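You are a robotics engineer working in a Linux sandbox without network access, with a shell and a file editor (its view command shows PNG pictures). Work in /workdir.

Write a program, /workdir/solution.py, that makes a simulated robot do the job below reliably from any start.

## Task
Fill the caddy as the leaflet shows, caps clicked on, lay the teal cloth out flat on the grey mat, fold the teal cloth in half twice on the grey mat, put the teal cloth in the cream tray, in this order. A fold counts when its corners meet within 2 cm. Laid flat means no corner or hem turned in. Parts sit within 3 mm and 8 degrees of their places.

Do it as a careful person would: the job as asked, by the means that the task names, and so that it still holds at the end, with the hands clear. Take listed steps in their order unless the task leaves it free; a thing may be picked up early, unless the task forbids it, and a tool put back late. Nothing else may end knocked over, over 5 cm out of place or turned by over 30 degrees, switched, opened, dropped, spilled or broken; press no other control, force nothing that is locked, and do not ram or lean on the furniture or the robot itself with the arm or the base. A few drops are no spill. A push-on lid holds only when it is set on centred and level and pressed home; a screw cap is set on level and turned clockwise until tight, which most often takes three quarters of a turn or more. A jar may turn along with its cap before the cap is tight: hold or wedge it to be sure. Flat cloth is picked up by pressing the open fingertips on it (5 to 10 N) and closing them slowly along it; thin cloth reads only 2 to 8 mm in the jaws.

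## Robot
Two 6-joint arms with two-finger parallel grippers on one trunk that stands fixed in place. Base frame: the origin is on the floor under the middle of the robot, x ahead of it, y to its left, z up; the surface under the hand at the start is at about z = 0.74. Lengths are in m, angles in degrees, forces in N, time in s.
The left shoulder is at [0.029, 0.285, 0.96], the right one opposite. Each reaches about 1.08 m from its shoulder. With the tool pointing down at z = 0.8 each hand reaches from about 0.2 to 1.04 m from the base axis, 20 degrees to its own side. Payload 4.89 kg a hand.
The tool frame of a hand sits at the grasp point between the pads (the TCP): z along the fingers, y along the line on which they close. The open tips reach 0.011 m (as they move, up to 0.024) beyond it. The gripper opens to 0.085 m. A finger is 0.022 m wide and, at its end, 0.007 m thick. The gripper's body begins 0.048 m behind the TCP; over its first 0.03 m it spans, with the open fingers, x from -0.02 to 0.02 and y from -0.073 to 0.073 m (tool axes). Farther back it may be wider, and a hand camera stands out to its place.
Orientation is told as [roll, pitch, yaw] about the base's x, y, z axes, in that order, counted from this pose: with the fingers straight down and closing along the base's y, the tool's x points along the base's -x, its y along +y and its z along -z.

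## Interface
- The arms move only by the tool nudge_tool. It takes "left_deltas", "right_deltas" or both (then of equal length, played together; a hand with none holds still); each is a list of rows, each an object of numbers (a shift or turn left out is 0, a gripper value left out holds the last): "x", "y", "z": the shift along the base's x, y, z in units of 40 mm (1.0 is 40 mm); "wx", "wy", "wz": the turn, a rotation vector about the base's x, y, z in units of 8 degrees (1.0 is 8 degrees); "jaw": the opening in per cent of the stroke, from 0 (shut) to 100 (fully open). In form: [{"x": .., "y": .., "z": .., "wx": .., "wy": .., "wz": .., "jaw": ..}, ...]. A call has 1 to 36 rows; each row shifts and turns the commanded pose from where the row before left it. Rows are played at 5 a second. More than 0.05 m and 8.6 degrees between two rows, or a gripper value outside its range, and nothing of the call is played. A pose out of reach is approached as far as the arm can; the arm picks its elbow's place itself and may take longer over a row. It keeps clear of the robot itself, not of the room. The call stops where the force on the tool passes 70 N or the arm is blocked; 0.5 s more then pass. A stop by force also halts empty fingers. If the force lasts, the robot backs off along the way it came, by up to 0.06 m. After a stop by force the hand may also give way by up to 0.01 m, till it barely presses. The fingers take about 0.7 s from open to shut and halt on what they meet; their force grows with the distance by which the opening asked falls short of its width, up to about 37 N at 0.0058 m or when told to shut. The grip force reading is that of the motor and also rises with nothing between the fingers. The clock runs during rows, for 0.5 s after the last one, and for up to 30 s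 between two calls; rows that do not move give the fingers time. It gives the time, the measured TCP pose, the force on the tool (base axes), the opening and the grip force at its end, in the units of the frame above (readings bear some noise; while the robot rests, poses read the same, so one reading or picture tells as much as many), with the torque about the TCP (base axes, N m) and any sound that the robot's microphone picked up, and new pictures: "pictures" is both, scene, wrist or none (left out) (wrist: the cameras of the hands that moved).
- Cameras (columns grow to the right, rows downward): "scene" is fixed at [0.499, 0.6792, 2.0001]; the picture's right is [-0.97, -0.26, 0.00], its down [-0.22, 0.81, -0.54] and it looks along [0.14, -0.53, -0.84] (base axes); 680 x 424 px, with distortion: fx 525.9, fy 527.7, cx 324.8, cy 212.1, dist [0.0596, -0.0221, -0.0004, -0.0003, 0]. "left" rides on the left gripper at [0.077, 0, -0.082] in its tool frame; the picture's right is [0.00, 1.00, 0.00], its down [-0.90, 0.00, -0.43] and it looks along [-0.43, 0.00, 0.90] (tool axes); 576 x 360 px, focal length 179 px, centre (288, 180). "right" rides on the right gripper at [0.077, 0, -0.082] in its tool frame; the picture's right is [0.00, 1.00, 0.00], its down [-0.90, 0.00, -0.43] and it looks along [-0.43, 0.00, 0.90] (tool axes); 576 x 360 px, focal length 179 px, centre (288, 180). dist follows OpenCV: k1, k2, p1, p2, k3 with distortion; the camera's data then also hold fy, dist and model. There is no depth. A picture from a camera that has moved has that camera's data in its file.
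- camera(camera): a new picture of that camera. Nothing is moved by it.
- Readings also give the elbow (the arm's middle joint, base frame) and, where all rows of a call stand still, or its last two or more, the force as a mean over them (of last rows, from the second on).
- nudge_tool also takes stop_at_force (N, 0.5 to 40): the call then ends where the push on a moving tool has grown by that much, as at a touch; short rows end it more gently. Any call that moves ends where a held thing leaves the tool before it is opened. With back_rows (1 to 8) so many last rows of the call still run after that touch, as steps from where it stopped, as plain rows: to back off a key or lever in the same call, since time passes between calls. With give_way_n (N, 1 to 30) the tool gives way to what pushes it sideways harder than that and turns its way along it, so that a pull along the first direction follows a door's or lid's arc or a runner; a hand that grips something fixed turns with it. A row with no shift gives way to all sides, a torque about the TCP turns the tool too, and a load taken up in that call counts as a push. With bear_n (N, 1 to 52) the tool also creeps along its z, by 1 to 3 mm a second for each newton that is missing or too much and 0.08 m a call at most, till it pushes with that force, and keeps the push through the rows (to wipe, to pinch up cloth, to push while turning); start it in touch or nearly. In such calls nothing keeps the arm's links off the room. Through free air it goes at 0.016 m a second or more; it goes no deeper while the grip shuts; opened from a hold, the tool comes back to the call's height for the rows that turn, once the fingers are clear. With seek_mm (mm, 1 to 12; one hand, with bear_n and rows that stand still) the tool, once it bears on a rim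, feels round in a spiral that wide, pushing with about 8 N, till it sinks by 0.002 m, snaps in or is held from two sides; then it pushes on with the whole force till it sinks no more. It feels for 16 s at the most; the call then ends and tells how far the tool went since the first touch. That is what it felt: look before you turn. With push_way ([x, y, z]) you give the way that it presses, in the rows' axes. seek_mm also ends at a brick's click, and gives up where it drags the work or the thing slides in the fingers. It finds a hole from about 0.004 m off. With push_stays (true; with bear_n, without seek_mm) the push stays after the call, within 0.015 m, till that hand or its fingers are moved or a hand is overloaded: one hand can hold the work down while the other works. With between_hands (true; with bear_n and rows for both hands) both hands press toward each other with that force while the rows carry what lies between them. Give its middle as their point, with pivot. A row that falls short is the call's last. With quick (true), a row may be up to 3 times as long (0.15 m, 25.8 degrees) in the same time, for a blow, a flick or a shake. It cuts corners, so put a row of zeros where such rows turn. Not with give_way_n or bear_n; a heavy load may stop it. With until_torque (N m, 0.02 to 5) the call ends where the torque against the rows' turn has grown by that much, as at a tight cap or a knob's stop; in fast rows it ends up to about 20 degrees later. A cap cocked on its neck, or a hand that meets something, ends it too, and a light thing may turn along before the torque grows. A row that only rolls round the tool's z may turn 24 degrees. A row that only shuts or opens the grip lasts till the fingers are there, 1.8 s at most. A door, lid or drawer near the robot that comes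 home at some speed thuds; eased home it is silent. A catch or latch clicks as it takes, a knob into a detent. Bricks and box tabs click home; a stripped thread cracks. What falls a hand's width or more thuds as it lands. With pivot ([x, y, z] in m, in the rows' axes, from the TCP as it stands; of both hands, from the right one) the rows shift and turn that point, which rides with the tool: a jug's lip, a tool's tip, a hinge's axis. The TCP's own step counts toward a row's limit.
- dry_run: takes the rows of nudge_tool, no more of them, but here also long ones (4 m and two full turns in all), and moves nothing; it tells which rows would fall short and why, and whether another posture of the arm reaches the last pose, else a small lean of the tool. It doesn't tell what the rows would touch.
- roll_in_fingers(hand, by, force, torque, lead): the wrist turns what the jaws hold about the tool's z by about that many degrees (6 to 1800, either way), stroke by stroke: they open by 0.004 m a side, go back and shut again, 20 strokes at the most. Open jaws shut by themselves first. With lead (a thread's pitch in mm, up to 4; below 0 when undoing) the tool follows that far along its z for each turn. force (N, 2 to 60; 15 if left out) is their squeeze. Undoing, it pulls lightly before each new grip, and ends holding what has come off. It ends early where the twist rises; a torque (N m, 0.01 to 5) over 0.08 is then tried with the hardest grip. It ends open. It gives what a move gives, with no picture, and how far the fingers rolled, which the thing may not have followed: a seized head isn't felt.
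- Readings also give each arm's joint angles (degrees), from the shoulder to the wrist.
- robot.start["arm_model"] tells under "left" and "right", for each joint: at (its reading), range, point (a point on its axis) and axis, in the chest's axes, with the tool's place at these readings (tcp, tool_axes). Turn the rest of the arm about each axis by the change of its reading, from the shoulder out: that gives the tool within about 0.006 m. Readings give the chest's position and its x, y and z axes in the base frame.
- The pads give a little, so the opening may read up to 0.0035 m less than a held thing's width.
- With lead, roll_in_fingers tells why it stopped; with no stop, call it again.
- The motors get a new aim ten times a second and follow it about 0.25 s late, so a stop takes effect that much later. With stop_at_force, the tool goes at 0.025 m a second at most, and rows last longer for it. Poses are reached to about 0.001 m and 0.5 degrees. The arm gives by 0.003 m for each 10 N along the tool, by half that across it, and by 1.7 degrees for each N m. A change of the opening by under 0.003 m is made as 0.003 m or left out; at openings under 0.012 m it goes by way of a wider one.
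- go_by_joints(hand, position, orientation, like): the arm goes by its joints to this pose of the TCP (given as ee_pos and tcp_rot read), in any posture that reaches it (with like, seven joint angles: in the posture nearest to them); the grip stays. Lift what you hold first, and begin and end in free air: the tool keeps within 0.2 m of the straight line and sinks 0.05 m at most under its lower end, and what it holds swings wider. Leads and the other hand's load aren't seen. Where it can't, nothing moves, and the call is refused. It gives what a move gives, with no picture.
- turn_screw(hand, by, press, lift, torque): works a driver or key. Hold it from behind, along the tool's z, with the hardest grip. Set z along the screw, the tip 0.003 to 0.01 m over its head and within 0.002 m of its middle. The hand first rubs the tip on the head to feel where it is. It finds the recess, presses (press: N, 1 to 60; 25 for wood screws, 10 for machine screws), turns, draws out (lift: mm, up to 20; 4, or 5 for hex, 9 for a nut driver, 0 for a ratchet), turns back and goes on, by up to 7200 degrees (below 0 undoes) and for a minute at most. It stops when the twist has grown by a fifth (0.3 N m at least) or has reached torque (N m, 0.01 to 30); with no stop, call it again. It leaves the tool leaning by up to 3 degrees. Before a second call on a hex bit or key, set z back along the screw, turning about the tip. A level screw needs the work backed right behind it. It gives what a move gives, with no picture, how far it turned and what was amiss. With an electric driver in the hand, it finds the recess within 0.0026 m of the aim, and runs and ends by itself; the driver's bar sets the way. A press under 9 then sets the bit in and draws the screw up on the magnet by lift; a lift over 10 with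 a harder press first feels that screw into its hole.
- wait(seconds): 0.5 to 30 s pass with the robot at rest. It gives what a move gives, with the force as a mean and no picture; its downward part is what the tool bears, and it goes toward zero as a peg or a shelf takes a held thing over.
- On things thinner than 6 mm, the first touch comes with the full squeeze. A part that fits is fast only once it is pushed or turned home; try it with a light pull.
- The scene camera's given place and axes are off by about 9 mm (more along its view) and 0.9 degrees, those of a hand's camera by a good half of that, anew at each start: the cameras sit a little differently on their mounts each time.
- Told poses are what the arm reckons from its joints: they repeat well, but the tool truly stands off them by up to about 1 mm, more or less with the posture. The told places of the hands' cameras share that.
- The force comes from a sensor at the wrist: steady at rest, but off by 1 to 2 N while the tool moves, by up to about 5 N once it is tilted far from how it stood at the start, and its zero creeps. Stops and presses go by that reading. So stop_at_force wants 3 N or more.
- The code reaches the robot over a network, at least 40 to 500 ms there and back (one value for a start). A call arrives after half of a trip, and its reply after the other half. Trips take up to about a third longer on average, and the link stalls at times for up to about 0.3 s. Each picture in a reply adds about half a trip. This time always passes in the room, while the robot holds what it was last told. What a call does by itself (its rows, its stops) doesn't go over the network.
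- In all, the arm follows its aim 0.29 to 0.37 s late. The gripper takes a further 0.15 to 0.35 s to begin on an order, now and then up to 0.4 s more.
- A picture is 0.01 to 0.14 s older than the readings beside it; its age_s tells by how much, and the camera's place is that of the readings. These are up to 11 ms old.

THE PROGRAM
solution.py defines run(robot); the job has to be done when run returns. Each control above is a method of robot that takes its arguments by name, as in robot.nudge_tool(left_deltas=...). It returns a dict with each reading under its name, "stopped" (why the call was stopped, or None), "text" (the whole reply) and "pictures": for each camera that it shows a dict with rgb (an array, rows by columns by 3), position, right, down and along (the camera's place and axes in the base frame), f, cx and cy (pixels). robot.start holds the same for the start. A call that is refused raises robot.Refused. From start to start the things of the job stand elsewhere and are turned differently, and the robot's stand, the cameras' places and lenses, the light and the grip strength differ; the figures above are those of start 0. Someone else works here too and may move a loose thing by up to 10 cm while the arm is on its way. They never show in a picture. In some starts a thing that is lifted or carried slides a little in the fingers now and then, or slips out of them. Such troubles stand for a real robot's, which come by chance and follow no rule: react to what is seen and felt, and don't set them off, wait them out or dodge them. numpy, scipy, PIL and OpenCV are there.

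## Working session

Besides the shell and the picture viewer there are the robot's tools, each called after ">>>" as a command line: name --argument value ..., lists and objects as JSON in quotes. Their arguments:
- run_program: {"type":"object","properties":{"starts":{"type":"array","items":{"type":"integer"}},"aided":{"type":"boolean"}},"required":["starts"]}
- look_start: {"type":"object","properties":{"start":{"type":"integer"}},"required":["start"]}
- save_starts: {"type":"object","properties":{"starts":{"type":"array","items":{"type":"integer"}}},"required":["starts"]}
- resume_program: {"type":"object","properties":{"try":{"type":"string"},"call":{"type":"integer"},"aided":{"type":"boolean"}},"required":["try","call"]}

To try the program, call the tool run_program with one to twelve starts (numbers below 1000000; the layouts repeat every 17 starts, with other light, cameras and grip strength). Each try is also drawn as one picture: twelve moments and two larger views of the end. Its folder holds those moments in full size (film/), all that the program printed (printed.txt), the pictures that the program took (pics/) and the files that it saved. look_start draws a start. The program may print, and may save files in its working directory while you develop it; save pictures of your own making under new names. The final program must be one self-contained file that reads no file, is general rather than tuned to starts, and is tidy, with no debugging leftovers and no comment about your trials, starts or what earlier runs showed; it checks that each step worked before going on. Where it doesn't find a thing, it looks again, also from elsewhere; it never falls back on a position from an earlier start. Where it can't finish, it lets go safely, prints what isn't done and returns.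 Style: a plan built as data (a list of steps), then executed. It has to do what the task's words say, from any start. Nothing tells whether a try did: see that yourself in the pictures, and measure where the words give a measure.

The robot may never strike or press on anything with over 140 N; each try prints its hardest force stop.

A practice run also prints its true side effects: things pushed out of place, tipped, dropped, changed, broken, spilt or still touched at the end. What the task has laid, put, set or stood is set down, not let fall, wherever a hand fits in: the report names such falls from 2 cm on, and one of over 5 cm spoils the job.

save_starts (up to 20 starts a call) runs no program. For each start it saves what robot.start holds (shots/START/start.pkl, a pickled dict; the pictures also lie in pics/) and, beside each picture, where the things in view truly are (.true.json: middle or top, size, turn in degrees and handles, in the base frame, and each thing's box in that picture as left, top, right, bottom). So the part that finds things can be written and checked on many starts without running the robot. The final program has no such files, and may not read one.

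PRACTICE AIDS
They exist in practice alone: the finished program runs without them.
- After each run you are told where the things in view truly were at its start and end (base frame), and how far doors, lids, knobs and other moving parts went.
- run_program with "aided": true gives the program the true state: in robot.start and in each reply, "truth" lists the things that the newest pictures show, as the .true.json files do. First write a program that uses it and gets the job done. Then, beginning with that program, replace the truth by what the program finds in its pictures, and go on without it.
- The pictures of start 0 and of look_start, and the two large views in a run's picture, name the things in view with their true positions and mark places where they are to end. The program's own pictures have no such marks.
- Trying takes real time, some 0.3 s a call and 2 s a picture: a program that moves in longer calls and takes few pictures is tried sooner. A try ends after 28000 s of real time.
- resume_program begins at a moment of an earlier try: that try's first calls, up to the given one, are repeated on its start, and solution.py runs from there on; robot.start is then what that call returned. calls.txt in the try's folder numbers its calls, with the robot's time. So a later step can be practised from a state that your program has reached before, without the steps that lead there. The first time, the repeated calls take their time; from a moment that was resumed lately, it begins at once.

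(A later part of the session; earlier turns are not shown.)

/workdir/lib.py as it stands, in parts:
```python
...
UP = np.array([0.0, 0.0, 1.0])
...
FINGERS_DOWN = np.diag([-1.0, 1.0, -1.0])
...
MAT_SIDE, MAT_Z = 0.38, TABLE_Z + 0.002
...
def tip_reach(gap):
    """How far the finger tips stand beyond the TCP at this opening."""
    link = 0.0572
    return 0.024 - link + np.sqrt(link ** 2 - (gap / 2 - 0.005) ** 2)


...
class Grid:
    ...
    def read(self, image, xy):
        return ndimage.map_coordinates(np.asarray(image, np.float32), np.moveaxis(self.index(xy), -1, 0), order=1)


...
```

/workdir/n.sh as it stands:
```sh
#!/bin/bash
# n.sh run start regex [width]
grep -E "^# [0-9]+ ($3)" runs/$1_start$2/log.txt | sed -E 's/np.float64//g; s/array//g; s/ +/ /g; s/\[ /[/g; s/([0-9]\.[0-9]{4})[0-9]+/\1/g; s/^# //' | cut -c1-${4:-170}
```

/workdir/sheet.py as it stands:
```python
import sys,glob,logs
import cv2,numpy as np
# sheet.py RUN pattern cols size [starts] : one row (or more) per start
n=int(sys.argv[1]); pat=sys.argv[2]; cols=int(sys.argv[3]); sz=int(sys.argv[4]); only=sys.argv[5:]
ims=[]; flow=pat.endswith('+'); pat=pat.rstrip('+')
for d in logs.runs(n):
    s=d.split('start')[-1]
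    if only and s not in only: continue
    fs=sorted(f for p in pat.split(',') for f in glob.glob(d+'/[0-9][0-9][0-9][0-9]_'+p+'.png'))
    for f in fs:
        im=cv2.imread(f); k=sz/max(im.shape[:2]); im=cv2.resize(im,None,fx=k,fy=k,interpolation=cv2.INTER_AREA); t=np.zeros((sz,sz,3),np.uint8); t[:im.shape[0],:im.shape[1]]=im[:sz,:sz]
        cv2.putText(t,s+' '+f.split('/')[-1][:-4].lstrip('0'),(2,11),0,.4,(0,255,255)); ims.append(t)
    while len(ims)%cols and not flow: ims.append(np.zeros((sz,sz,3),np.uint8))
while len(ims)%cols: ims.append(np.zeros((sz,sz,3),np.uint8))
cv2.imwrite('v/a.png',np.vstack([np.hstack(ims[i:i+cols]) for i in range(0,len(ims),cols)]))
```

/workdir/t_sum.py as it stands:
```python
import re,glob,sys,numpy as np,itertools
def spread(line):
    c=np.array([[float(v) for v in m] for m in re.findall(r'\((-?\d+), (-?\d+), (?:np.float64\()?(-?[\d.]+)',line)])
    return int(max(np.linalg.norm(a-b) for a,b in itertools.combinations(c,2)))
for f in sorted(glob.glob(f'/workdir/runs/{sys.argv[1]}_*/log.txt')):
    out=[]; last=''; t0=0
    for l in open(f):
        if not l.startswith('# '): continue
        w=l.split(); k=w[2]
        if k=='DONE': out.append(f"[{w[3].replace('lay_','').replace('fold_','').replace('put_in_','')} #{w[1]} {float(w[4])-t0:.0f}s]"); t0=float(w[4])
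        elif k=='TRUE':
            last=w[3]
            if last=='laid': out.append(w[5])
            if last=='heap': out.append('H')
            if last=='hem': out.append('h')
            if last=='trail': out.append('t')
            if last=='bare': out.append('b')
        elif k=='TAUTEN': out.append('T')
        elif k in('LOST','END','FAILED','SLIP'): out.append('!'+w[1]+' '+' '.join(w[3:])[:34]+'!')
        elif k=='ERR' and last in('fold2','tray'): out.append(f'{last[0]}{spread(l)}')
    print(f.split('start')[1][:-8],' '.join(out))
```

View /workdir/v/a.png

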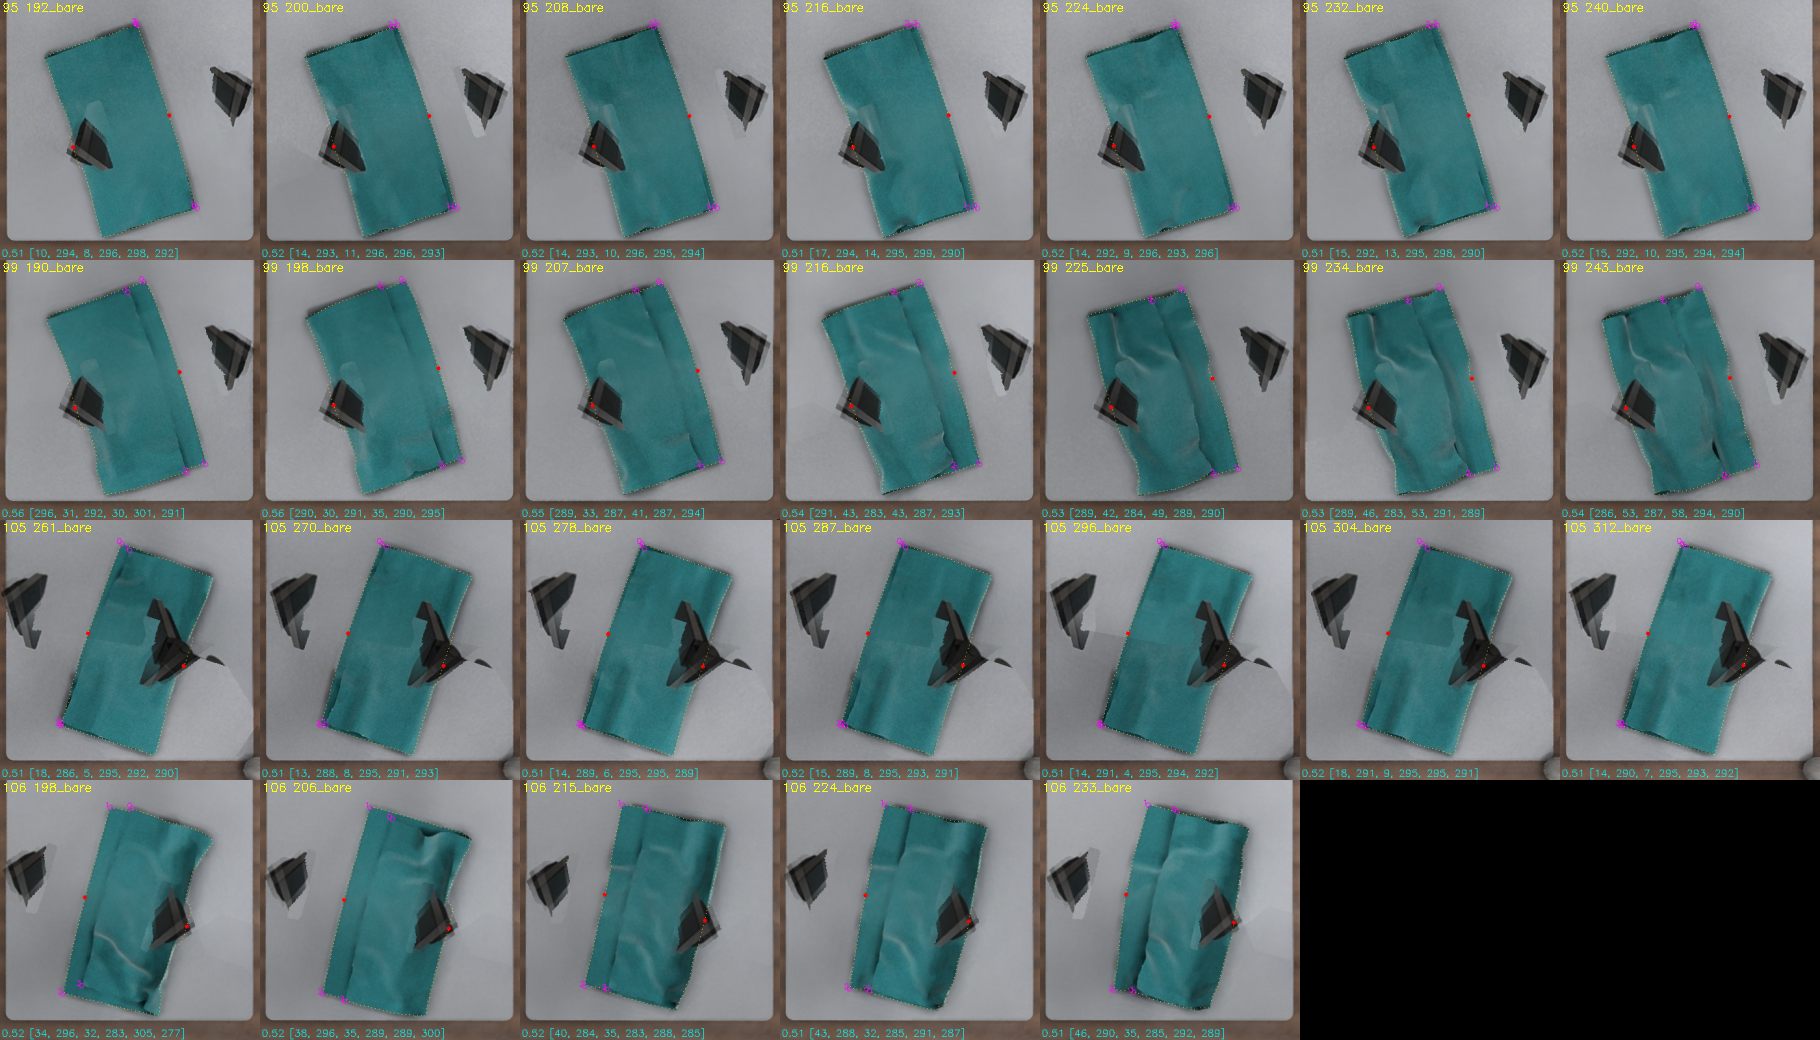

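```bash
cd /workdir && for s in 96 100 102 97 98 104; do echo == $s; ./n.sh 055 $s 'DONE|gaps|ERR|HANG' 170 | sed -n '/HANG/,$p' | sed 's/np.float64//g' | cut -c1-130 | grep -v DONE | awk 'NR!=3'; done; python3 sheet.py 055 'fold2,cu,pin,tray' 6 300 96 100 102 98
```

```text
== 96
261 HANG 0.0031 0.0019 [[0, 2], [4, 10], [-5, 7], [3, -4]]
268 ERR [(-5, -8, (2.0)), (-5, 8, (1.0)), (2, 5, (7.0)), (8, -5, (1.0))]
286 gaps {'left': (0.0041, 4.6)}
288 ERR [(-7, -9, (1.0)), (-6, 7, (1.0)), (5, 7, (9.0)), (7, -5, (1.0))]
290 ERR [(-4, -12, (2.0)), (-8, 1, (1.0)), (7, 14, (7.0)), (5, -3, (1.0))]
292 ERR [(-4, -13, (2.0)), (-9, 1, (1.0)), (7, 14, (7.0)), (5, -3, (1.0))]
294 ERR [(-4, -13, (2.0)), (-8, 1, (1.0)), (7, 15, (7.0)), (5, -3, (1.0))]
296 ERR [(-6, -12, (4.0)), (-8, 1, (3.0)), (11, 17, (8.0)), (2, -6, (3.0))]
300 ERR [(-11, -8, (4.0)), (-6, 5, (3.0)), (18, 9, (8.0)), (-1, -6, (3.0))]
== 100
186 HANG 0.0035 0.002 [[-33, -8], [-10, -6], [-2, -21], [-4, -4]]
193 ERR [(-3, 3, (8.0)), (-5, 2, (3.0)), (-2, -7, (1.0)), (10, 3, (1.0))]
211 gaps {'left': (0.0048, 6.4)}
213 ERR [(4, -1, (9.0)), (-7, 3, (3.0)), (-4, -6, (1.0)), (8, 4, (1.0))]
215 ERR [(8, -11, (8.0)), (-6, 9, (3.0)), (-9, 1, (1.0)), (7, 2, (1.0))]
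217 ERR [(8, -13, (8.0)), (-6, 9, (4.0)), (-9, 1, (1.0)), (6, 3, (1.0))]
219 ERR [(7, -14, (8.0)), (-5, 10, (3.0)), (-9, 1, (1.0)), (6, 3, (1.0))]
221 ERR [(11, -19, (12.0)), (-6, 10, (7.0)), (-10, 3, (4.0)), (4, 6, (3.0))]
225 ERR [(18, -11, (12.0)), (-10, 6, (7.0)), (-9, -2, (4.0)), (1, 7, (3.0))]
== 102
392 HANG 0.0028 0.0021 [[-11, 5], [-16, -1], [22, -2], [21, 3]]
399 ERR [(-1, 6, (1.0)), (-1, 1, (5.0)), (7, -3, (1.0)), (-4, -5, (2.0))]
417 gaps {'left': (0.0021, 43.5)}
419 ERR [(-1, 6, (1.0)), (-1, 1, (5.0)), (7, -3, (1.0)), (-5, -4, (2.0))]
421 ERR [(-6, 3, (1.0)), (3, 4, (7.0)), (6, 0, (1.0)), (-3, -7, (2.0))]
423 ERR [(-6, 2, (1.0)), (3, 4, (7.0)), (6, 0, (1.0)), (-3, -6, (2.0))]
425 ERR [(-6, 2, (1.0)), (3, 5, (8.0)), (7, 0, (1.0)), (-3, -8, (2.0))]
427 ERR [(-6, 1, (3.0)), (6, 6, (12.0)), (5, 1, (3.0)), (-5, -8, (3.0))]
431 ERR [(-5, 3, (3.0)), (8, 3, (12.0)), (5, -1, (3.0)), (-8, -5, (3.0))]
== 97
248 HANG 0.0035 0.0016 [[-31, 5], [-25, -5], [7, -2], [7, 4]]
255 ERR [(-2, 3, (17.0)), (-4, -3, (15.0)), (-1, -2, (3.0)), (7, 1, (1.0))]
273 gaps {'left': (0.0031, 13.5)}
275 ERR [(2, 2, (16.0)), (-6, -1, (15.0)), (-3, -1, (2.0)), (6, 0, (1.0))]
277 ERR [(10, -3, (17.0)), (-5, 1, (16.0)), (-5, 1, (4.0)), (0, 1, (3.0))]
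279 ERR [(9, -3, (17.0)), (-4, 1, (16.0)), (-5, 1, (4.0)), (0, 1, (3.0))]
281 ERR [(9, -3, (16.0)), (-4, 1, (15.0)), (-4, 1, (4.0)), (0, 1, (2.0))]
283 ERR [(10, -6, (18.0)), (-3, 1, (19.0)), (-4, 1, (7.0)), (-3, 4, (5.0))]
287 ERR [(11, 0, (18.0)), (-3, -1, (19.0)), (-4, -1, (7.0)), (-4, 2, (5.0))]
== 98
294 HANG 0.0053 0.002 [[10, 0], [-17, -2], [-17, 0], [25, -11]]
301 ERR [(-1, -2, (3.0)), (0, 4, (14.0)), (-3, 1, (12.0)), (5, -4, (1.0))]
319 gaps {'left': (0.0035, 32.4)}
321 ERR [(-1, -2, (3.0)), (-1, 4, (14.0)), (-3, 1, (12.0)), (5, -4, (1.0))]
323 ERR [(0, -2, (3.0)), (-2, 3, (14.0)), (-3, 0, (12.0)), (6, -1, (1.0))]
325 ERR [(-1, -1, (3.0)), (-2, 3, (14.0)), (-3, 0, (12.0)), (5, -1, (1.0))]
327 ERR [(0, -2, (3.0)), (-3, 3, (13.0)), (-3, 0, (12.0)), (6, -1, (1.0))]
329 ERR [(0, -2, (5.0)), (-2, 5, (15.0)), (-3, 0, (12.0)), (5, -2, (3.0))]
333 ERR [(-2, -2, (5.0)), (1, 5, (15.0)), (-3, 1, (12.0)), (4, -4, (3.0))]
== 104
182 HANG 0.0039 0.002 [[21, 6], [-20, -7], [-21, -15], [-1, -13]]
189 ERR [(7, 2, (1.0)), (0, 3, (9.0)), (-4, -6, (10.0)), (-4, 1, (1.0))]
207 gaps {'left': (0.0039, 24.9)}
209 ERR [(7, 2, (1.0)), (1, 3, (8.0)), (-5, -6, (9.0)), (-4, 1, (1.0))]
211 ERR [(6, -1, (1.0)), (3, 2, (9.0)), (-7, -3, (10.0)), (-3, 2, (1.0))]
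213 ERR [(6, -1, (1.0)), (4, 1, (9.0)), (-7, -2, (10.0)), (-3, 2, (1.0))]
215 ERR [(6, -1, (1.0)), (4, 2, (9.0)), (-7, -2, (10.0)), (-3, 2, (2.0))]
217 ERR [(6, -2, (3.0)), (3, 3, (11.0)), (-7, -2, (12.0)), (-3, 1, (4.0))]
221 ERR [(6, 2, (3.0)), (1, 4, (11.0)), (-4, -6, (12.0)), (-3, 0, (4.0))]
```

View /workdir/v/a.png

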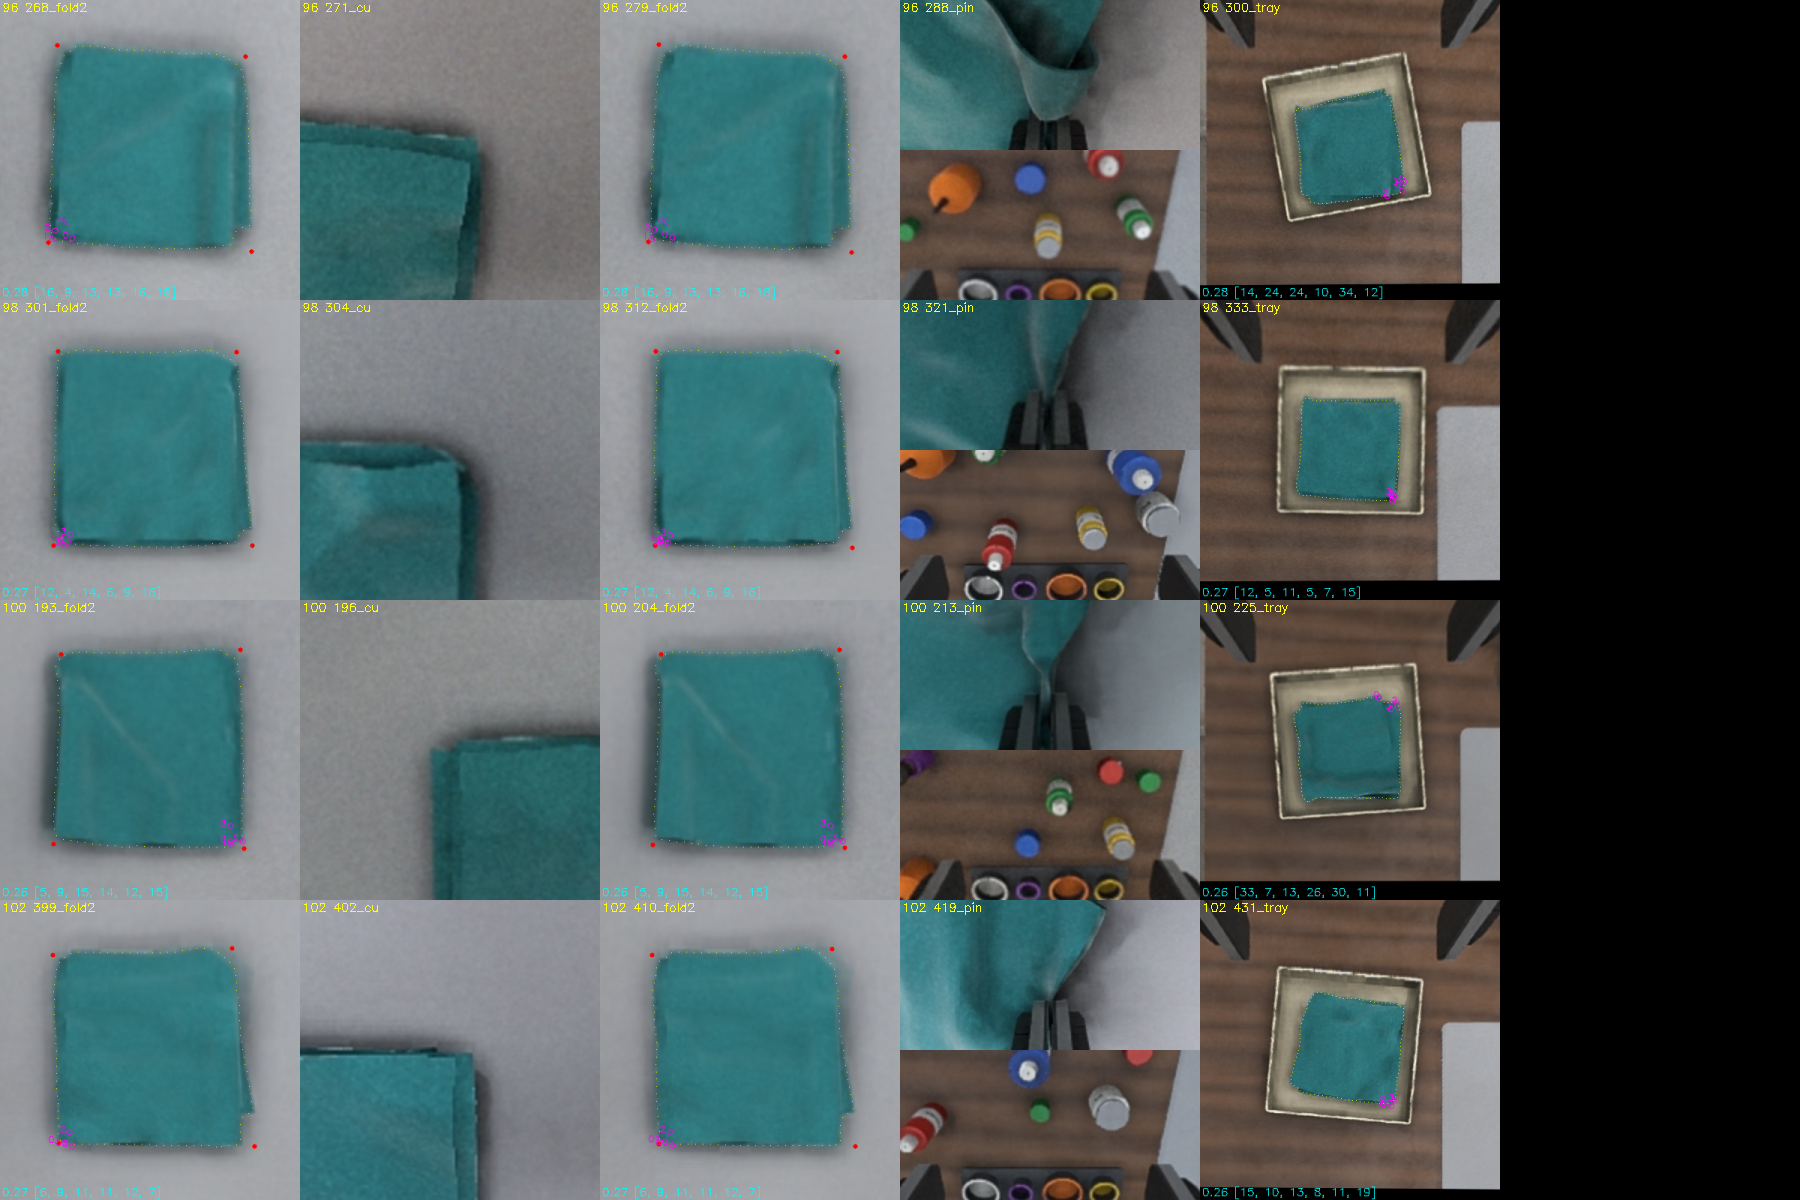

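```bash
cd /workdir && for r in 048 049 050 055; do python3 t_sum.py $r | sed -E 's/^([0-9]+) .*\[once[^]]*\]/\1/; s/\[[^]]*\]//g' ; done; for d in runs/049_* runs/050_* runs/055_*; do echo -n "${d##*start}:$(grep -A1 'TRUE fold2' -A30 $d/log.txt | grep -o "gaps {'left': ([0-9.]*" | tail -1 | cut -d'(' -f2) "; done
```

```text
59 0.21 H t t t 0.89 H t t t t t !300 TimeUp()!
60 0.17 H t t 0.79 h 1.0 T 1.0 h 1.0 T 1.0 h 1.0 T !295 TimeUp()!
61 0.2 H t t t t !109 the cloth slipped from the fingers! 0.18 H t t t t t !263 TimeUp()!
62 0.26 H t t t t t 0.98 T 0.96 h 0.96 h 0.95 h !277 TimeUp()!
63 b b !208 Lost("the cloth can't be pinched u!
64 b b b f41 !217 Lost('the second fold is askew')!
65 b b f15   f15 f28 f33 f33 f35 f35 t33  t23 
66 b b !250 Lost("the cloth can't be pinched u!
67 0.2 H t t t t !212 the cloth doesn't hang open! 0.27 H t t !293 TimeUp()!
68 b b b b b f12   f12 f12 f12 f12 f12 f10 t10  t8 
69 b b !261 Lost("the cloth can't be pinched u!
70 b b b !278 Lost("the cloth can't be pinched u!
71 b b f22   f22 f22 f21 f21 f20 f21 t20 
72 0.18 H t t t t t t t t t t t t !333 TimeUp()!
73 b b b f19   f19 f19 f18 f19 f20 f20 t20 
74 0.27 H t 0.81 h 1.0 h 1.0  !184 Lost('the cloth slipped from the f!
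75 b b f28   f28 f27 f26 f27 f26 f23 t23 
76 b b f15   f15 f15 f14 f14 f14 f10 t11 
77 b b f17   f17 f17 f15 f15 f16 f16 t15 
78 b b b b f141 !307 Lost('the second fold is askew')!
79 b b f12   f12 f16 f17 f18 f18 f22 t23 
80 b b b b f15 !217 Lost('the second fold is askew')!
81 b b f37   f37 f34 f31 f31 f31 f28 t29 
82 b b b f20   f20 f20 f19 f19 f20 f19 t19 
83 b b b 
84 b b b 
85 b b b 
86 b b b b b b !254 Lost("the cloth isn't where it was!
87 b b b b 
88 b b 
89 b b b 
90 b b b b b b 
91 b b b 
92 b b b b 
93 0.21 H t t t t 0.98 h 0.99 T 0.92 h 0.99 T 1.0 h !282 TimeUp()!
94 b b 
100 b b b b f15   f15 f15 f24 f26 f27 f33 t33 
101 b b f24   f24 f26 f25 f26 f25 f25 t25 
102 b b b f12   f12 f12 f13 f12 f15 f19 t20 
103 b !271 Lost("the hand doesn't get to the !
104 b b f16   f16 f16 f15 f15 f15 f15 t15 
105 b b b b b b b !312 Lost("the layers don't slide on ea!
106 b b b b b !242 Lost('the first fold is askew')!
95 b b b b b b b !240 Lost("the layers don't slide on ea!
96 b b b f18   f18 f21 f28 f29 f30 f33 t33 
97 b b f18   f18 f18 f20 f19 f18 f20 t19 
98 b b f16   f16 f16 f15 f15 f15 f15 t15 
99 b b b b b b b !243 Lost("the layers don't slide on ea!
71:0.0026 72: 73:0.0021 74: 75:0.0024 76:0.0043 77:0.0048 78: 79:0.0041 80: 81:0.0028 82:0.002 83: 84: 85: 86: 87: 88: 89: 90: 91: 92: 93: 94: 100:0.0048 101:0.0031 102:0.0021 103: 104:0.0039 105: 106: 95: 96:0.0041 97:0.0031 98:0.0035 99: 
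```

```bash
cd /workdir && python3 sheet.py 050 'pin+' 6 280; cp v/a.png v/b.png; python3 sheet.py 055 'pin+' 6 280; python3 -c "
import cv2,numpy as np
a=np.vstack([cv2.imread('v/b.png'),cv2.imread('v/a.png')]); cv2.imwrite('v/a.png',np.vstack([a[i:i+140] for i in range(0,a.shape[0],280)]))"
```

```text
Traceback (most recent call last):
  File "/workdir/sheet.py", line 15, in <module>
    cv2.imwrite('v/a.png',np.vstack([np.hstack(ims[i:i+cols]) for i in range(0,len(ims),cols)]))
                          ~~~~~~~~~^^^^^^^^^^^^^^^^^^^^^^^^^^^^^^^^^^^^^^^^^^^^^^^^^^^^^^^^^^^^
ValueError: need at least one array to concatenate
Traceback (most recent call last):
  File "<string>", line 3, in <module>
    a=np.vstack([cv2.imread('v/b.png'),cv2.imread('v/a.png')]); cv2.imwrite('v/a.png',np.vstack([a[i:i+140] for i in range(0,a.shape[0],280)]))
ValueError: all the input array dimensions except for the concatenation axis must match exactly, but along dimension 1, the array at index 0 has size 1800 and the array at index 1 has size 1680
```

View /workdir/v/a.png

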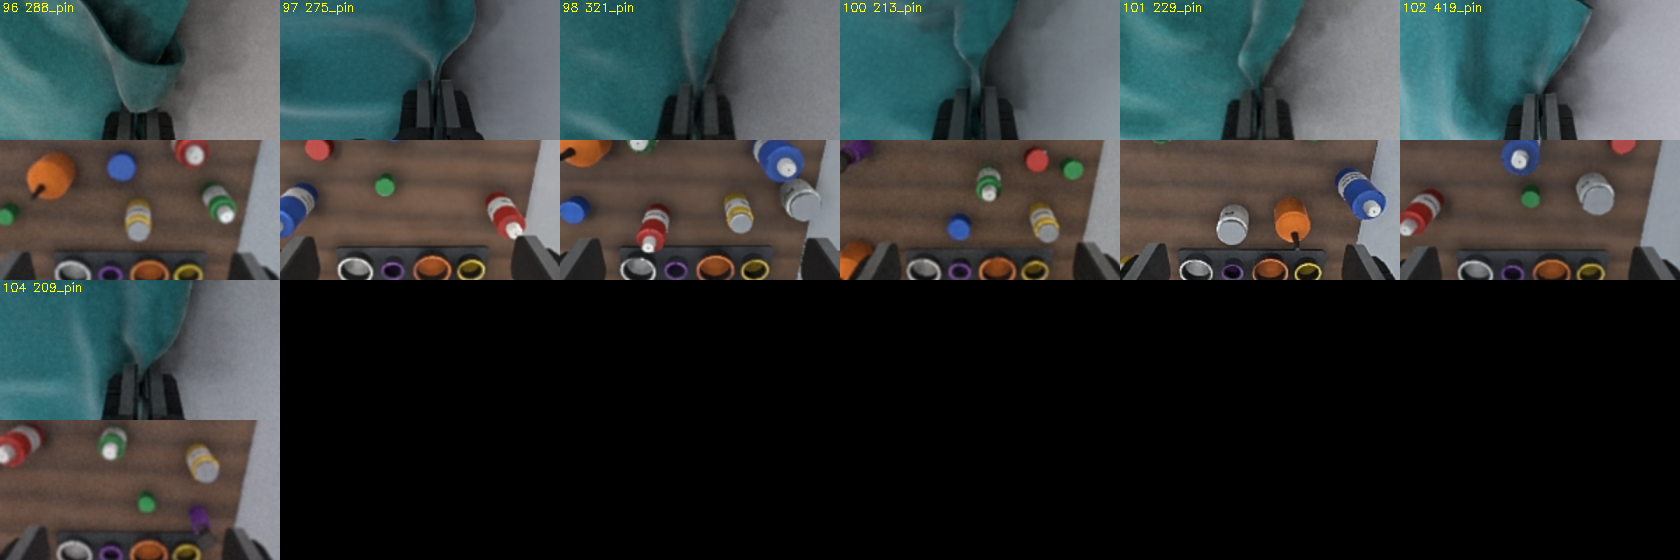

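```bash
cd /workdir && ls -tr dev/x_*; cat dev/x_i1.py dev/x_i2.py dev/x_g1.py dev/x_d1.py; ls runs | sed 's/_start.*//' | uniq -c | awk '{printf "%s:%s ",$2,$1}'
```

```text
dev/x_cal.py
dev/x_c1.py
dev/x_c2.py
dev/x_c3.py
dev/x_c4.py
dev/x_c6.py
dev/x_c5.py
dev/x_c7.py
dev/x_f2.py
dev/x_f3.py
dev/x_f1.py
dev/x_s1.py
dev/x_p1.py
dev/x_f4.py
dev/x_f5.py
dev/x_i1.py
dev/x_i2.py
dev/x_s2.py
dev/x_f6.py
dev/x_caddy.py
dev/x_all.py
dev/x_d1.py
dev/x_g1.py
dev/x_g2.py
dev/x_util.py
dev/x_h1.py
dev/x_h2.py
def zs(place,name):
    place.rig.look('scene'); c=truth(); d=[int(1000*dist(c[i],c[j])) for i,j in ((0,1),(1,2),(2,3),(3,0),(0,2),(1,3))]
    note('Z',name,d,np.round((c[:,2]-MAT_Z)*1000,1),np.round((c[:,:2]-place.mat.centre)*1000).astype(int).tolist())
def stroke(place,quad,u,v,force,lean=0,pin=True,gap=0.02,hover=None):
    rig=place.rig; hand='left' if v>0 else 'right'; other=OTHER[hand]
    corner=quad.point(u,v); way=unit(corner-quad.centre)
    if pin: press_on(place,{other:(quad.centre-.07*way,down(closing_along(across(way))))},.05,14,push_stays=True)
    else: place.fly(**{other:aside(place,other)})
    axes=down(closing_along(way),-lean*way)
    axes=rig.leaning(hand,[at(corner+.03*way,.77),at(corner+.03*way,.82)],axes)
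    if hover is None:
        press_on(place,{hand:(corner-.06*way,axes)},gap,force)
        note('pressed',tips_of(rig,hand),rig.force(hand))
        rig.go(hand,Pose(rig.position(hand)+at(.045*way,0)),step=.004,bear_n=force,push_way=DOWNWARD)
        note('mid',tips_of(rig,hand),rig.force(hand),rig.force(other)); zs(place,'mid')
        rig.go(hand,Pose(rig.position(hand)+at(.035*way,0)),step=.004,bear_n=force,push_way=DOWNWARD)
    else:
        p=tips_over(place,hand,corner-.06*way,hover,axes,gap)
        place.fly(LOW_TRAVEL_Z,**{hand:Pose(p.position+.03*UP,p.axes,gap)}); rig.go(hand,p,step=.01,still=1)
        rig.go(hand,Pose(p.position+at(.045*way,0)),step=.004); note('mid',tips_of(rig,hand),rig.force(hand)); zs(place,'mid')
        rig.go(hand,Pose(p.position+at(.08*way,0)),step=.004)
    rise(place,HANDS if pin else [hand],.05)
    zs(place,f'after {u} {v} f{force} l{lean} pin{pin} h{hover}')
def run(robot):
    global CLOTHLOG; CLOTHLOG=False
    place=resume(robot,'026_start8'); rig=place.rig
    o=status(place,'a'); quad=Quad(o,place.mat.yaw); zs(place,'start')
    stroke(place,quad,-1,-1,2)
    stroke(place,quad,-1,1,5,lean=0)
    stroke(place,quad,1,1,0,pin=True,hover=.003)
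    o=status(place,'b'); zs(place,'end')
def zs(place,name):
    place.rig.look('scene'); c=truth(); d=[int(1000*dist(c[i],c[j])) for i,j in ((0,1),(1,2),(2,3),(3,0),(0,2),(1,3))]
    note('Z',name,d,np.round((c[:,2]-MAT_Z)*1000,1),np.round((c[:,:2]-place.mat.centre)*1000).astype(int).tolist())
def side(place,hand,corner,name):
    way=heading(0)
    v=place.look_from(hand,place.hover(hand,corner+[-.01,0],.80),.83); u,w=v.project(at(corner,.745)).astype(int)
    keep(name,cv2.resize(np.clip(v.raw[max(w-60,0):w+60,max(u-60,0):u+60,::-1],0,255).astype(np.uint8),(400,400),interpolation=cv2.INTER_CUBIC))
def tamp(place,quad,u,v,force,dwell):
    rig=place.rig; hand='left' if v>0 else 'right'; other=OTHER[hand]
    corner=quad.point(u,v); way=unit(corner-quad.centre)
    place.fly(**{other:aside(place,other)})
    side(place,hand,corner,'c')
    axes=down(closing_along(way))
    for back in (.052,.045,.038,.031):
        p=tips_over(place,hand,corner-back*way,.008,axes,.024)
        place.fly(.8,**{hand:Pose(p.position,p.axes,.024)})
        rig.play({hand:[{}]*dwell},bear_n=force,push_way=DOWNWARD); note(rig.force(hand))
        rig.shift(.01,**{hand:p})
    rise(place,[hand],.04)
    zs(place,f'after {u} {v} f{force}')
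    side(place,hand,corner,'c')
def run(robot):
    global CLOTHLOG; CLOTHLOG=False
    place=resume(robot,'026_start8'); rig=place.rig
    o=status(place,'a'); quad=Quad(o,place.mat.yaw); zs(place,'start')
    tamp(place,quad,-1,1,40,15)
    tamp(place,quad,1,1,15,8)
    tamp(place,quad,-1,-1,40,8)
    o=status(place,'b'); zs(place,'end')
def edge_tool(place,hand,xy,inward,axes,gap):
    """grip whose lowest finger edge is at xy"""
    return (xy+0.011*np.cos(np.radians(SPLAY))*inward,axes)
def wide(place,name):
    for h in HANDS:
        keep(name,cv2.resize(np.clip(place.rig.look(h).raw[20:300,148:428,::-1],0,255).astype(np.uint8),(400,400),interpolation=cv2.INTER_CUBIC))
def fold2(place,V):
    rig=place.rig
    strip=Strip(place,place.spot(STRIP_AHEAD,0.0),fold_turn(place))
    for _ in range(2):
        slides,quad=strip.slides(),strip.quad
        if np.abs([*slides.values()]).max()<=V.get('tol',.006): break
        note('slides',slides)
        slide_layer(place,quad.yaw,{hand: quad.point(0.2, 0) + SIDE[hand] * 0.112 * heading(quad.yaw + 90) for hand in HANDS},slides)
        strip=Strip(place,quad.centre,quad.yaw)
    quad=strip.quad; out=heading(quad.yaw); op=opener(place); cl=OTHER[op]
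    first=quad.yaw-90*SIDE[op]; tools=facing(first,SPLAY); gap=V.get('gap',.046)
    place.fly(LOW_TRAVEL_Z,**abreast(place,quad.centre,first,.26,.11,tools))
    closed=quad.point(-1,0)
    press_on(place,{cl:edge_tool(place,cl,closed+V.get('pullat',.022)*out,out,tools[cl],gap)},gap,7)
    pull=V.get('seam',.0085)-strip.bared_middle+V.get('extra',.002)
    rig.move(.003,2,dict(bear_n=7,push_way=DOWNWARD,push_stays=True),**{cl:Pose(rig.position(cl)-at(pull*out,0))})
    view=place.look_from(op,tips_over(place,op,strip.hem+.01*out,.06,tools[op],gap)._replace(gap=STROKE),.8)
    o=see_cloth([view],around(quad.centre)); hem=np.mean([o.edge(quad.point(0.6,v),out)@out for v in (-.15,0,.15)])-strip.hem@out
    w=bared_widths([view],o,quad.point(.6,.2),quad.point(.6,-.2),out)
    note('BARE',round(pull*1000,1),'hem moved',round(hem*1000,1),'seam',np.round(w[::5]*1000,1)); errors(quad.yaw); show('bare',o,[strip.hem],strip.hem,.08)
    grip=edge_tool(place,op,strip.hem+(hem-V.get('inside',.003))*out,-out,tools[op],gap)
    press_on(place,{op:grip},gap,8,push_stays=True)
    grips={op:grip,cl:(tips_of(rig,cl)[:2],tools[cl])}
    if 'closed' in V:
        rise(place,[cl],.05)
        view=rig.look(cl); o=see_cloth([view],around(quad.centre))
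        e=np.mean([o.edge(quad.point(-0.7,v),-out)@out for v in (-.15,0,.15)])-closed@out; note('closed edge moved',round(e*1000,1))
        grips[cl]=edge_tool(place,cl,closed+(e+V['closed'])*out,out,tools[cl],gap)
        press_on(place,{cl:grips[cl]},gap,8)
    rig.play({h:[{}]*2 for h in HANDS},bear_n=8,push_way=DOWNWARD); wide(place,'f2')
    for _ in range(4):
        rows=[{"jaw":float(100*g/STROKE)} for g in narrowing(max(0.013,*map(rig.gap,HANDS)))]
        if rig.play({h:rows for h in HANDS},bear_n=8,push_way=DOWNWARD): break
    lift_grip(place,HANDS); wide(place,'f2')
    spots={h:tips_of(rig,h)[:2] for h in HANDS}
    middle,width=sum(spots.values())/2,dist(*spots.values())+V.get('wider',0); splay=SPLAY
    angle,end,drag=place.mat.yaw,place.spot(-.11,0),.06; way=heading(angle); start=end+(.14+drag)*way
    carry(place,abreast(place,middle,first,width,.165,facing(first,splay)),
          *(abreast(place,middle+share*(start-middle),first+share*(angle-first),width,.16,facing(first+share*(angle-first),splay)) for share in (.5,1.)),step=.02,still=1)
    wide(place,'f2'); errors(angle); note('HANG',np.round(1000*(truth()[:,:2]-tips_of(rig,op)[:2])@frame(angle)).tolist(),[rig.force(h) for h in HANDS])
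    low=.008+splay/6000
    way_down=((.14+drag,.14,0),(.125,.105,0),(.035,.03,20-splay/2),(.02,low,30-splay/2),(0.,low,30-splay/2))
    st=[abreast(place,end+a*way,angle,width,h,facing(angle,splay,t)) for a,h,t in way_down]
    sweep(place,st[:3],step=.015); sweep(place,st[3:],step=.008,still=1); release(place,*HANDS,gap=.026)
    folded_twice(place)
def run(robot):
    V=variant(); place=resume(robot,V['run']); rig=place.rig; fake_caddy(place)
    if V.get('flat',1):
        quad=Quad(overview(place),place.mat.yaw); corner_state(place,'start')
        smooth_corners(place,quad); status(place,'laid'); corner_state(place,'smoothed'); note('DONE smooth',rig.reply['time'])
        fold_once(place); note('DONE fold_once',rig.reply['time'])
    fold2(place,V)

def run(robot):
    place=resume(robot,'044_start48'); rig=place.rig
    quad=Quad(overview(place),place.mat.yaw); c=corner_state(place,'start')
    k=int(np.argmax(c[:,2])); q=min(quad.corners,key=lambda p:dist(p,c[k,:2])); out=unit(q-quad.centre)
    h='left' if (q-quad.centre)[1]>0 else 'right'; o=OTHER[h]
    note('corner',k,q,c[k],h)
    yaw=closing_along(out)
    place.fly(**{h:aside(place,h)})
    press_on(place,{o:(quad.centre-.03*out,down(closing_along(across(out))))},.06,8,push_stays=True)
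    def rel(name):
        c=corner_state(place,name); note('REL',np.round(1000*(c[k,:2]-q)@frame(bearing(out))),np.round(1000*(tips_of(rig,h)[:2]-q)@frame(bearing(out))),rig.gap(h),round(1000*tips_of(rig,h)[2],1))
    for gap,shut in ((.04,.04),(.04,.02),(.04,0.0),(.05,0.0)):
        mid=q-(.007+gap/2)*out
        p=tips_over(place,h,mid-.03*out,.004,down(yaw),gap)
        place.fly(.82,**{h:Pose(p.position+.03*UP,p.axes,gap)})
        rig.go(h,p,tips_over(place,h,mid,.004,down(yaw),gap),step=.008,still=1)
        rig.play({h:[{}]*5},bear_n=7,push_way=DOWNWARD); crop(place,h,'cu','pressed'); rel('pressed')
        if shut<gap:
            rows=[{"jaw":float(100*g/STROKE)} for g in np.linspace(gap,max(shut,.013),5)[1:]]
            rig.play({h:rows},bear_n=7,push_way=DOWNWARD)
            if shut<.013: rig.set_gap(**{h:shut})
            crop(place,h,'cu',f'shut {shut}'); rel(f'held{shut}')
            rig.play({h:[{"jaw":float(100*g/STROKE)} for g in np.linspace(.013,gap,5)]+[{}]},bear_n=7,push_way=DOWNWARD)
            rig.go(h,Pose(rig.position(h)+at(.015*out,0)),step=.005,bear_n=4,push_way=DOWNWARD)
        rise(place,[h],.04)
        closeup(place,h,q-.02*out,'cu',yaw,.79,back=-.03)
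        rel(f'after{shut}')
002:1 003:4 006:6 007:3 008:6 009:1 010:1 011:1 012:1 013:1 014:1 015:1 016:1 017:1 018:1 019:1 020:1 021:1 022:1 023:1 024:1 025:12 026:12 027:1 028:1 029:1 030:1 031:1 032:1 033:1 034:1 035:1 036:1 037:12 038:1 039:1 040:1 041:1 042:12 043:12 044:12 045:1 046:1 047:1 048:12 049:12 050:12 051:1 052:1 053:1 054:1 055:12 
```

```bash
cd /workdir && cat > t_sc.py <<'E'
import pickle,glob,sys,re
from lib import *
def load(d):
    L=[]
    with open(d+'/log.pkl','rb') as f:
        while True:
            try: L.append(pickle.load(f))
            except Exception: break
    return L
for d in sorted(glob.glob('runs/049_*')+glob.glob('runs/055_*')):
    T=open(d+'/log.txt').read().split('\n')
    ns=[int(l.split()[0]) for l in T if not l.startswith('#') and ('scoop<' in l or '<scoop' in l)]
    if not ns: continue
    L=load(d); out=[]
    for n in ns[-6:]:
        r=L[n][2]; ax=Rotation.from_euler('xyz',r['left_tcp_rot'],degrees=True).as_matrix()@FINGERS_DOWN; g=r['left_finger_gap']
        tip=np.array(r['left_ee_pos'])+tip_reach(g)*ax[:,2]; s=np.sign(ax[0,1])
        zo,zi=[(tip+k*s*ax[:,1]*(g/2+.0035))[2]-MAT_Z-.011*abs(ax[2,0]) for k in (1,-1)]
        F=r.get('left_mean force',r['left_contact_force']); M=np.array(r['left_moment'])
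        out.append(f"g{1000*g:4.1f} o{1000*zo:4.1f} i{1000*zi:4.1f} F{F[0]:4.1f},{F[2]:4.1f} M{M@np.cross(UP,s*ax[:,1]):5.2f}")
    print(d[5:],f'lean{np.degrees(np.arcsin(ax[2,0])):.0f}',' | '.join(out[2:]))
E
python3 t_sc.py
```

```text
049_start71 lean-35 g40.9 o 1.1 i 2.9 F 0.4, 5.6 M 0.26 | g13.9 o 2.1 i 2.7 F 4.7, 7.3 M 0.04
049_start73 lean-31 g40.8 o 1.4 i 3.1 F-1.4, 5.4 M 0.12 | g16.4 o 2.4 i 3.2 F 0.8, 2.4 M-0.09
049_start75 lean-0 g40.3 o 2.0 i 3.9 F-0.6, 4.2 M-0.00 | g15.6 o 3.2 i 3.9 F 3.6, 7.5 M-0.13
049_start76 lean-10 g40.3 o 0.6 i 2.4 F-0.3, 5.5 M 0.17 | g16.8 o 1.7 i 2.5 F 4.4, 7.2 M 0.02
049_start77 lean-10 g40.8 o 0.6 i 2.4 F-0.9, 5.8 M 0.20 | g15.6 o 1.9 i 2.6 F 4.6, 6.6 M 0.00
049_start79 lean-10 g40.3 o 1.3 i 2.9 F 0.8, 3.5 M 0.25 | g15.9 o 1.7 i 2.4 F 5.1, 7.9 M 0.11
049_start81 lean-0 g40.7 o 1.6 i 3.5 F-1.6, 3.8 M-0.06 | g15.5 o 2.6 i 3.1 F 3.6, 8.2 M-0.23
049_start82 lean0 g40.7 o 1.7 i 3.4 F-0.6, 5.9 M 0.28 | g16.4 o 2.0 i 2.7 F 2.9, 7.7 M 0.12
055_start100 lean0 g40.5 o 1.5 i 3.2 F-0.1, 5.8 M 0.19 | g16.7 o 2.3 i 2.9 F 5.7, 8.6 M 0.03
055_start101 lean-0 g40.3 o 1.4 i 3.0 F 0.1, 5.4 M 0.26 | g16.4 o 2.4 i 3.0 F 6.1, 8.4 M 0.04
055_start102 lean0 g40.7 o 1.7 i 3.5 F-1.9, 5.3 M 0.02 | g15.6 o 3.1 i 3.7 F 4.7, 6.8 M-0.09
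055_start104 lean-5 g40.9 o 1.9 i 3.5 F-0.4, 5.3 M 0.12 | g14.3 o 2.6 i 3.3 F 2.8, 6.8 M-0.03
055_start96 lean-10 g40.1 o 1.9 i 3.6 F-0.1, 5.3 M 0.13 | g14.9 o 2.8 i 3.4 F 3.6, 7.1 M-0.01
055_start97 lean-0 g41.3 o 1.7 i 3.6 F-1.0, 6.1 M 0.24 | g14.0 o 2.9 i 3.4 F 5.2, 7.1 M-0.03
055_start98 lean0 g40.0 o 1.1 i 2.7 F 0.1, 5.3 M 0.20 | g17.2 o 2.0 i 2.7 F 5.4, 8.2 M 0.04
```

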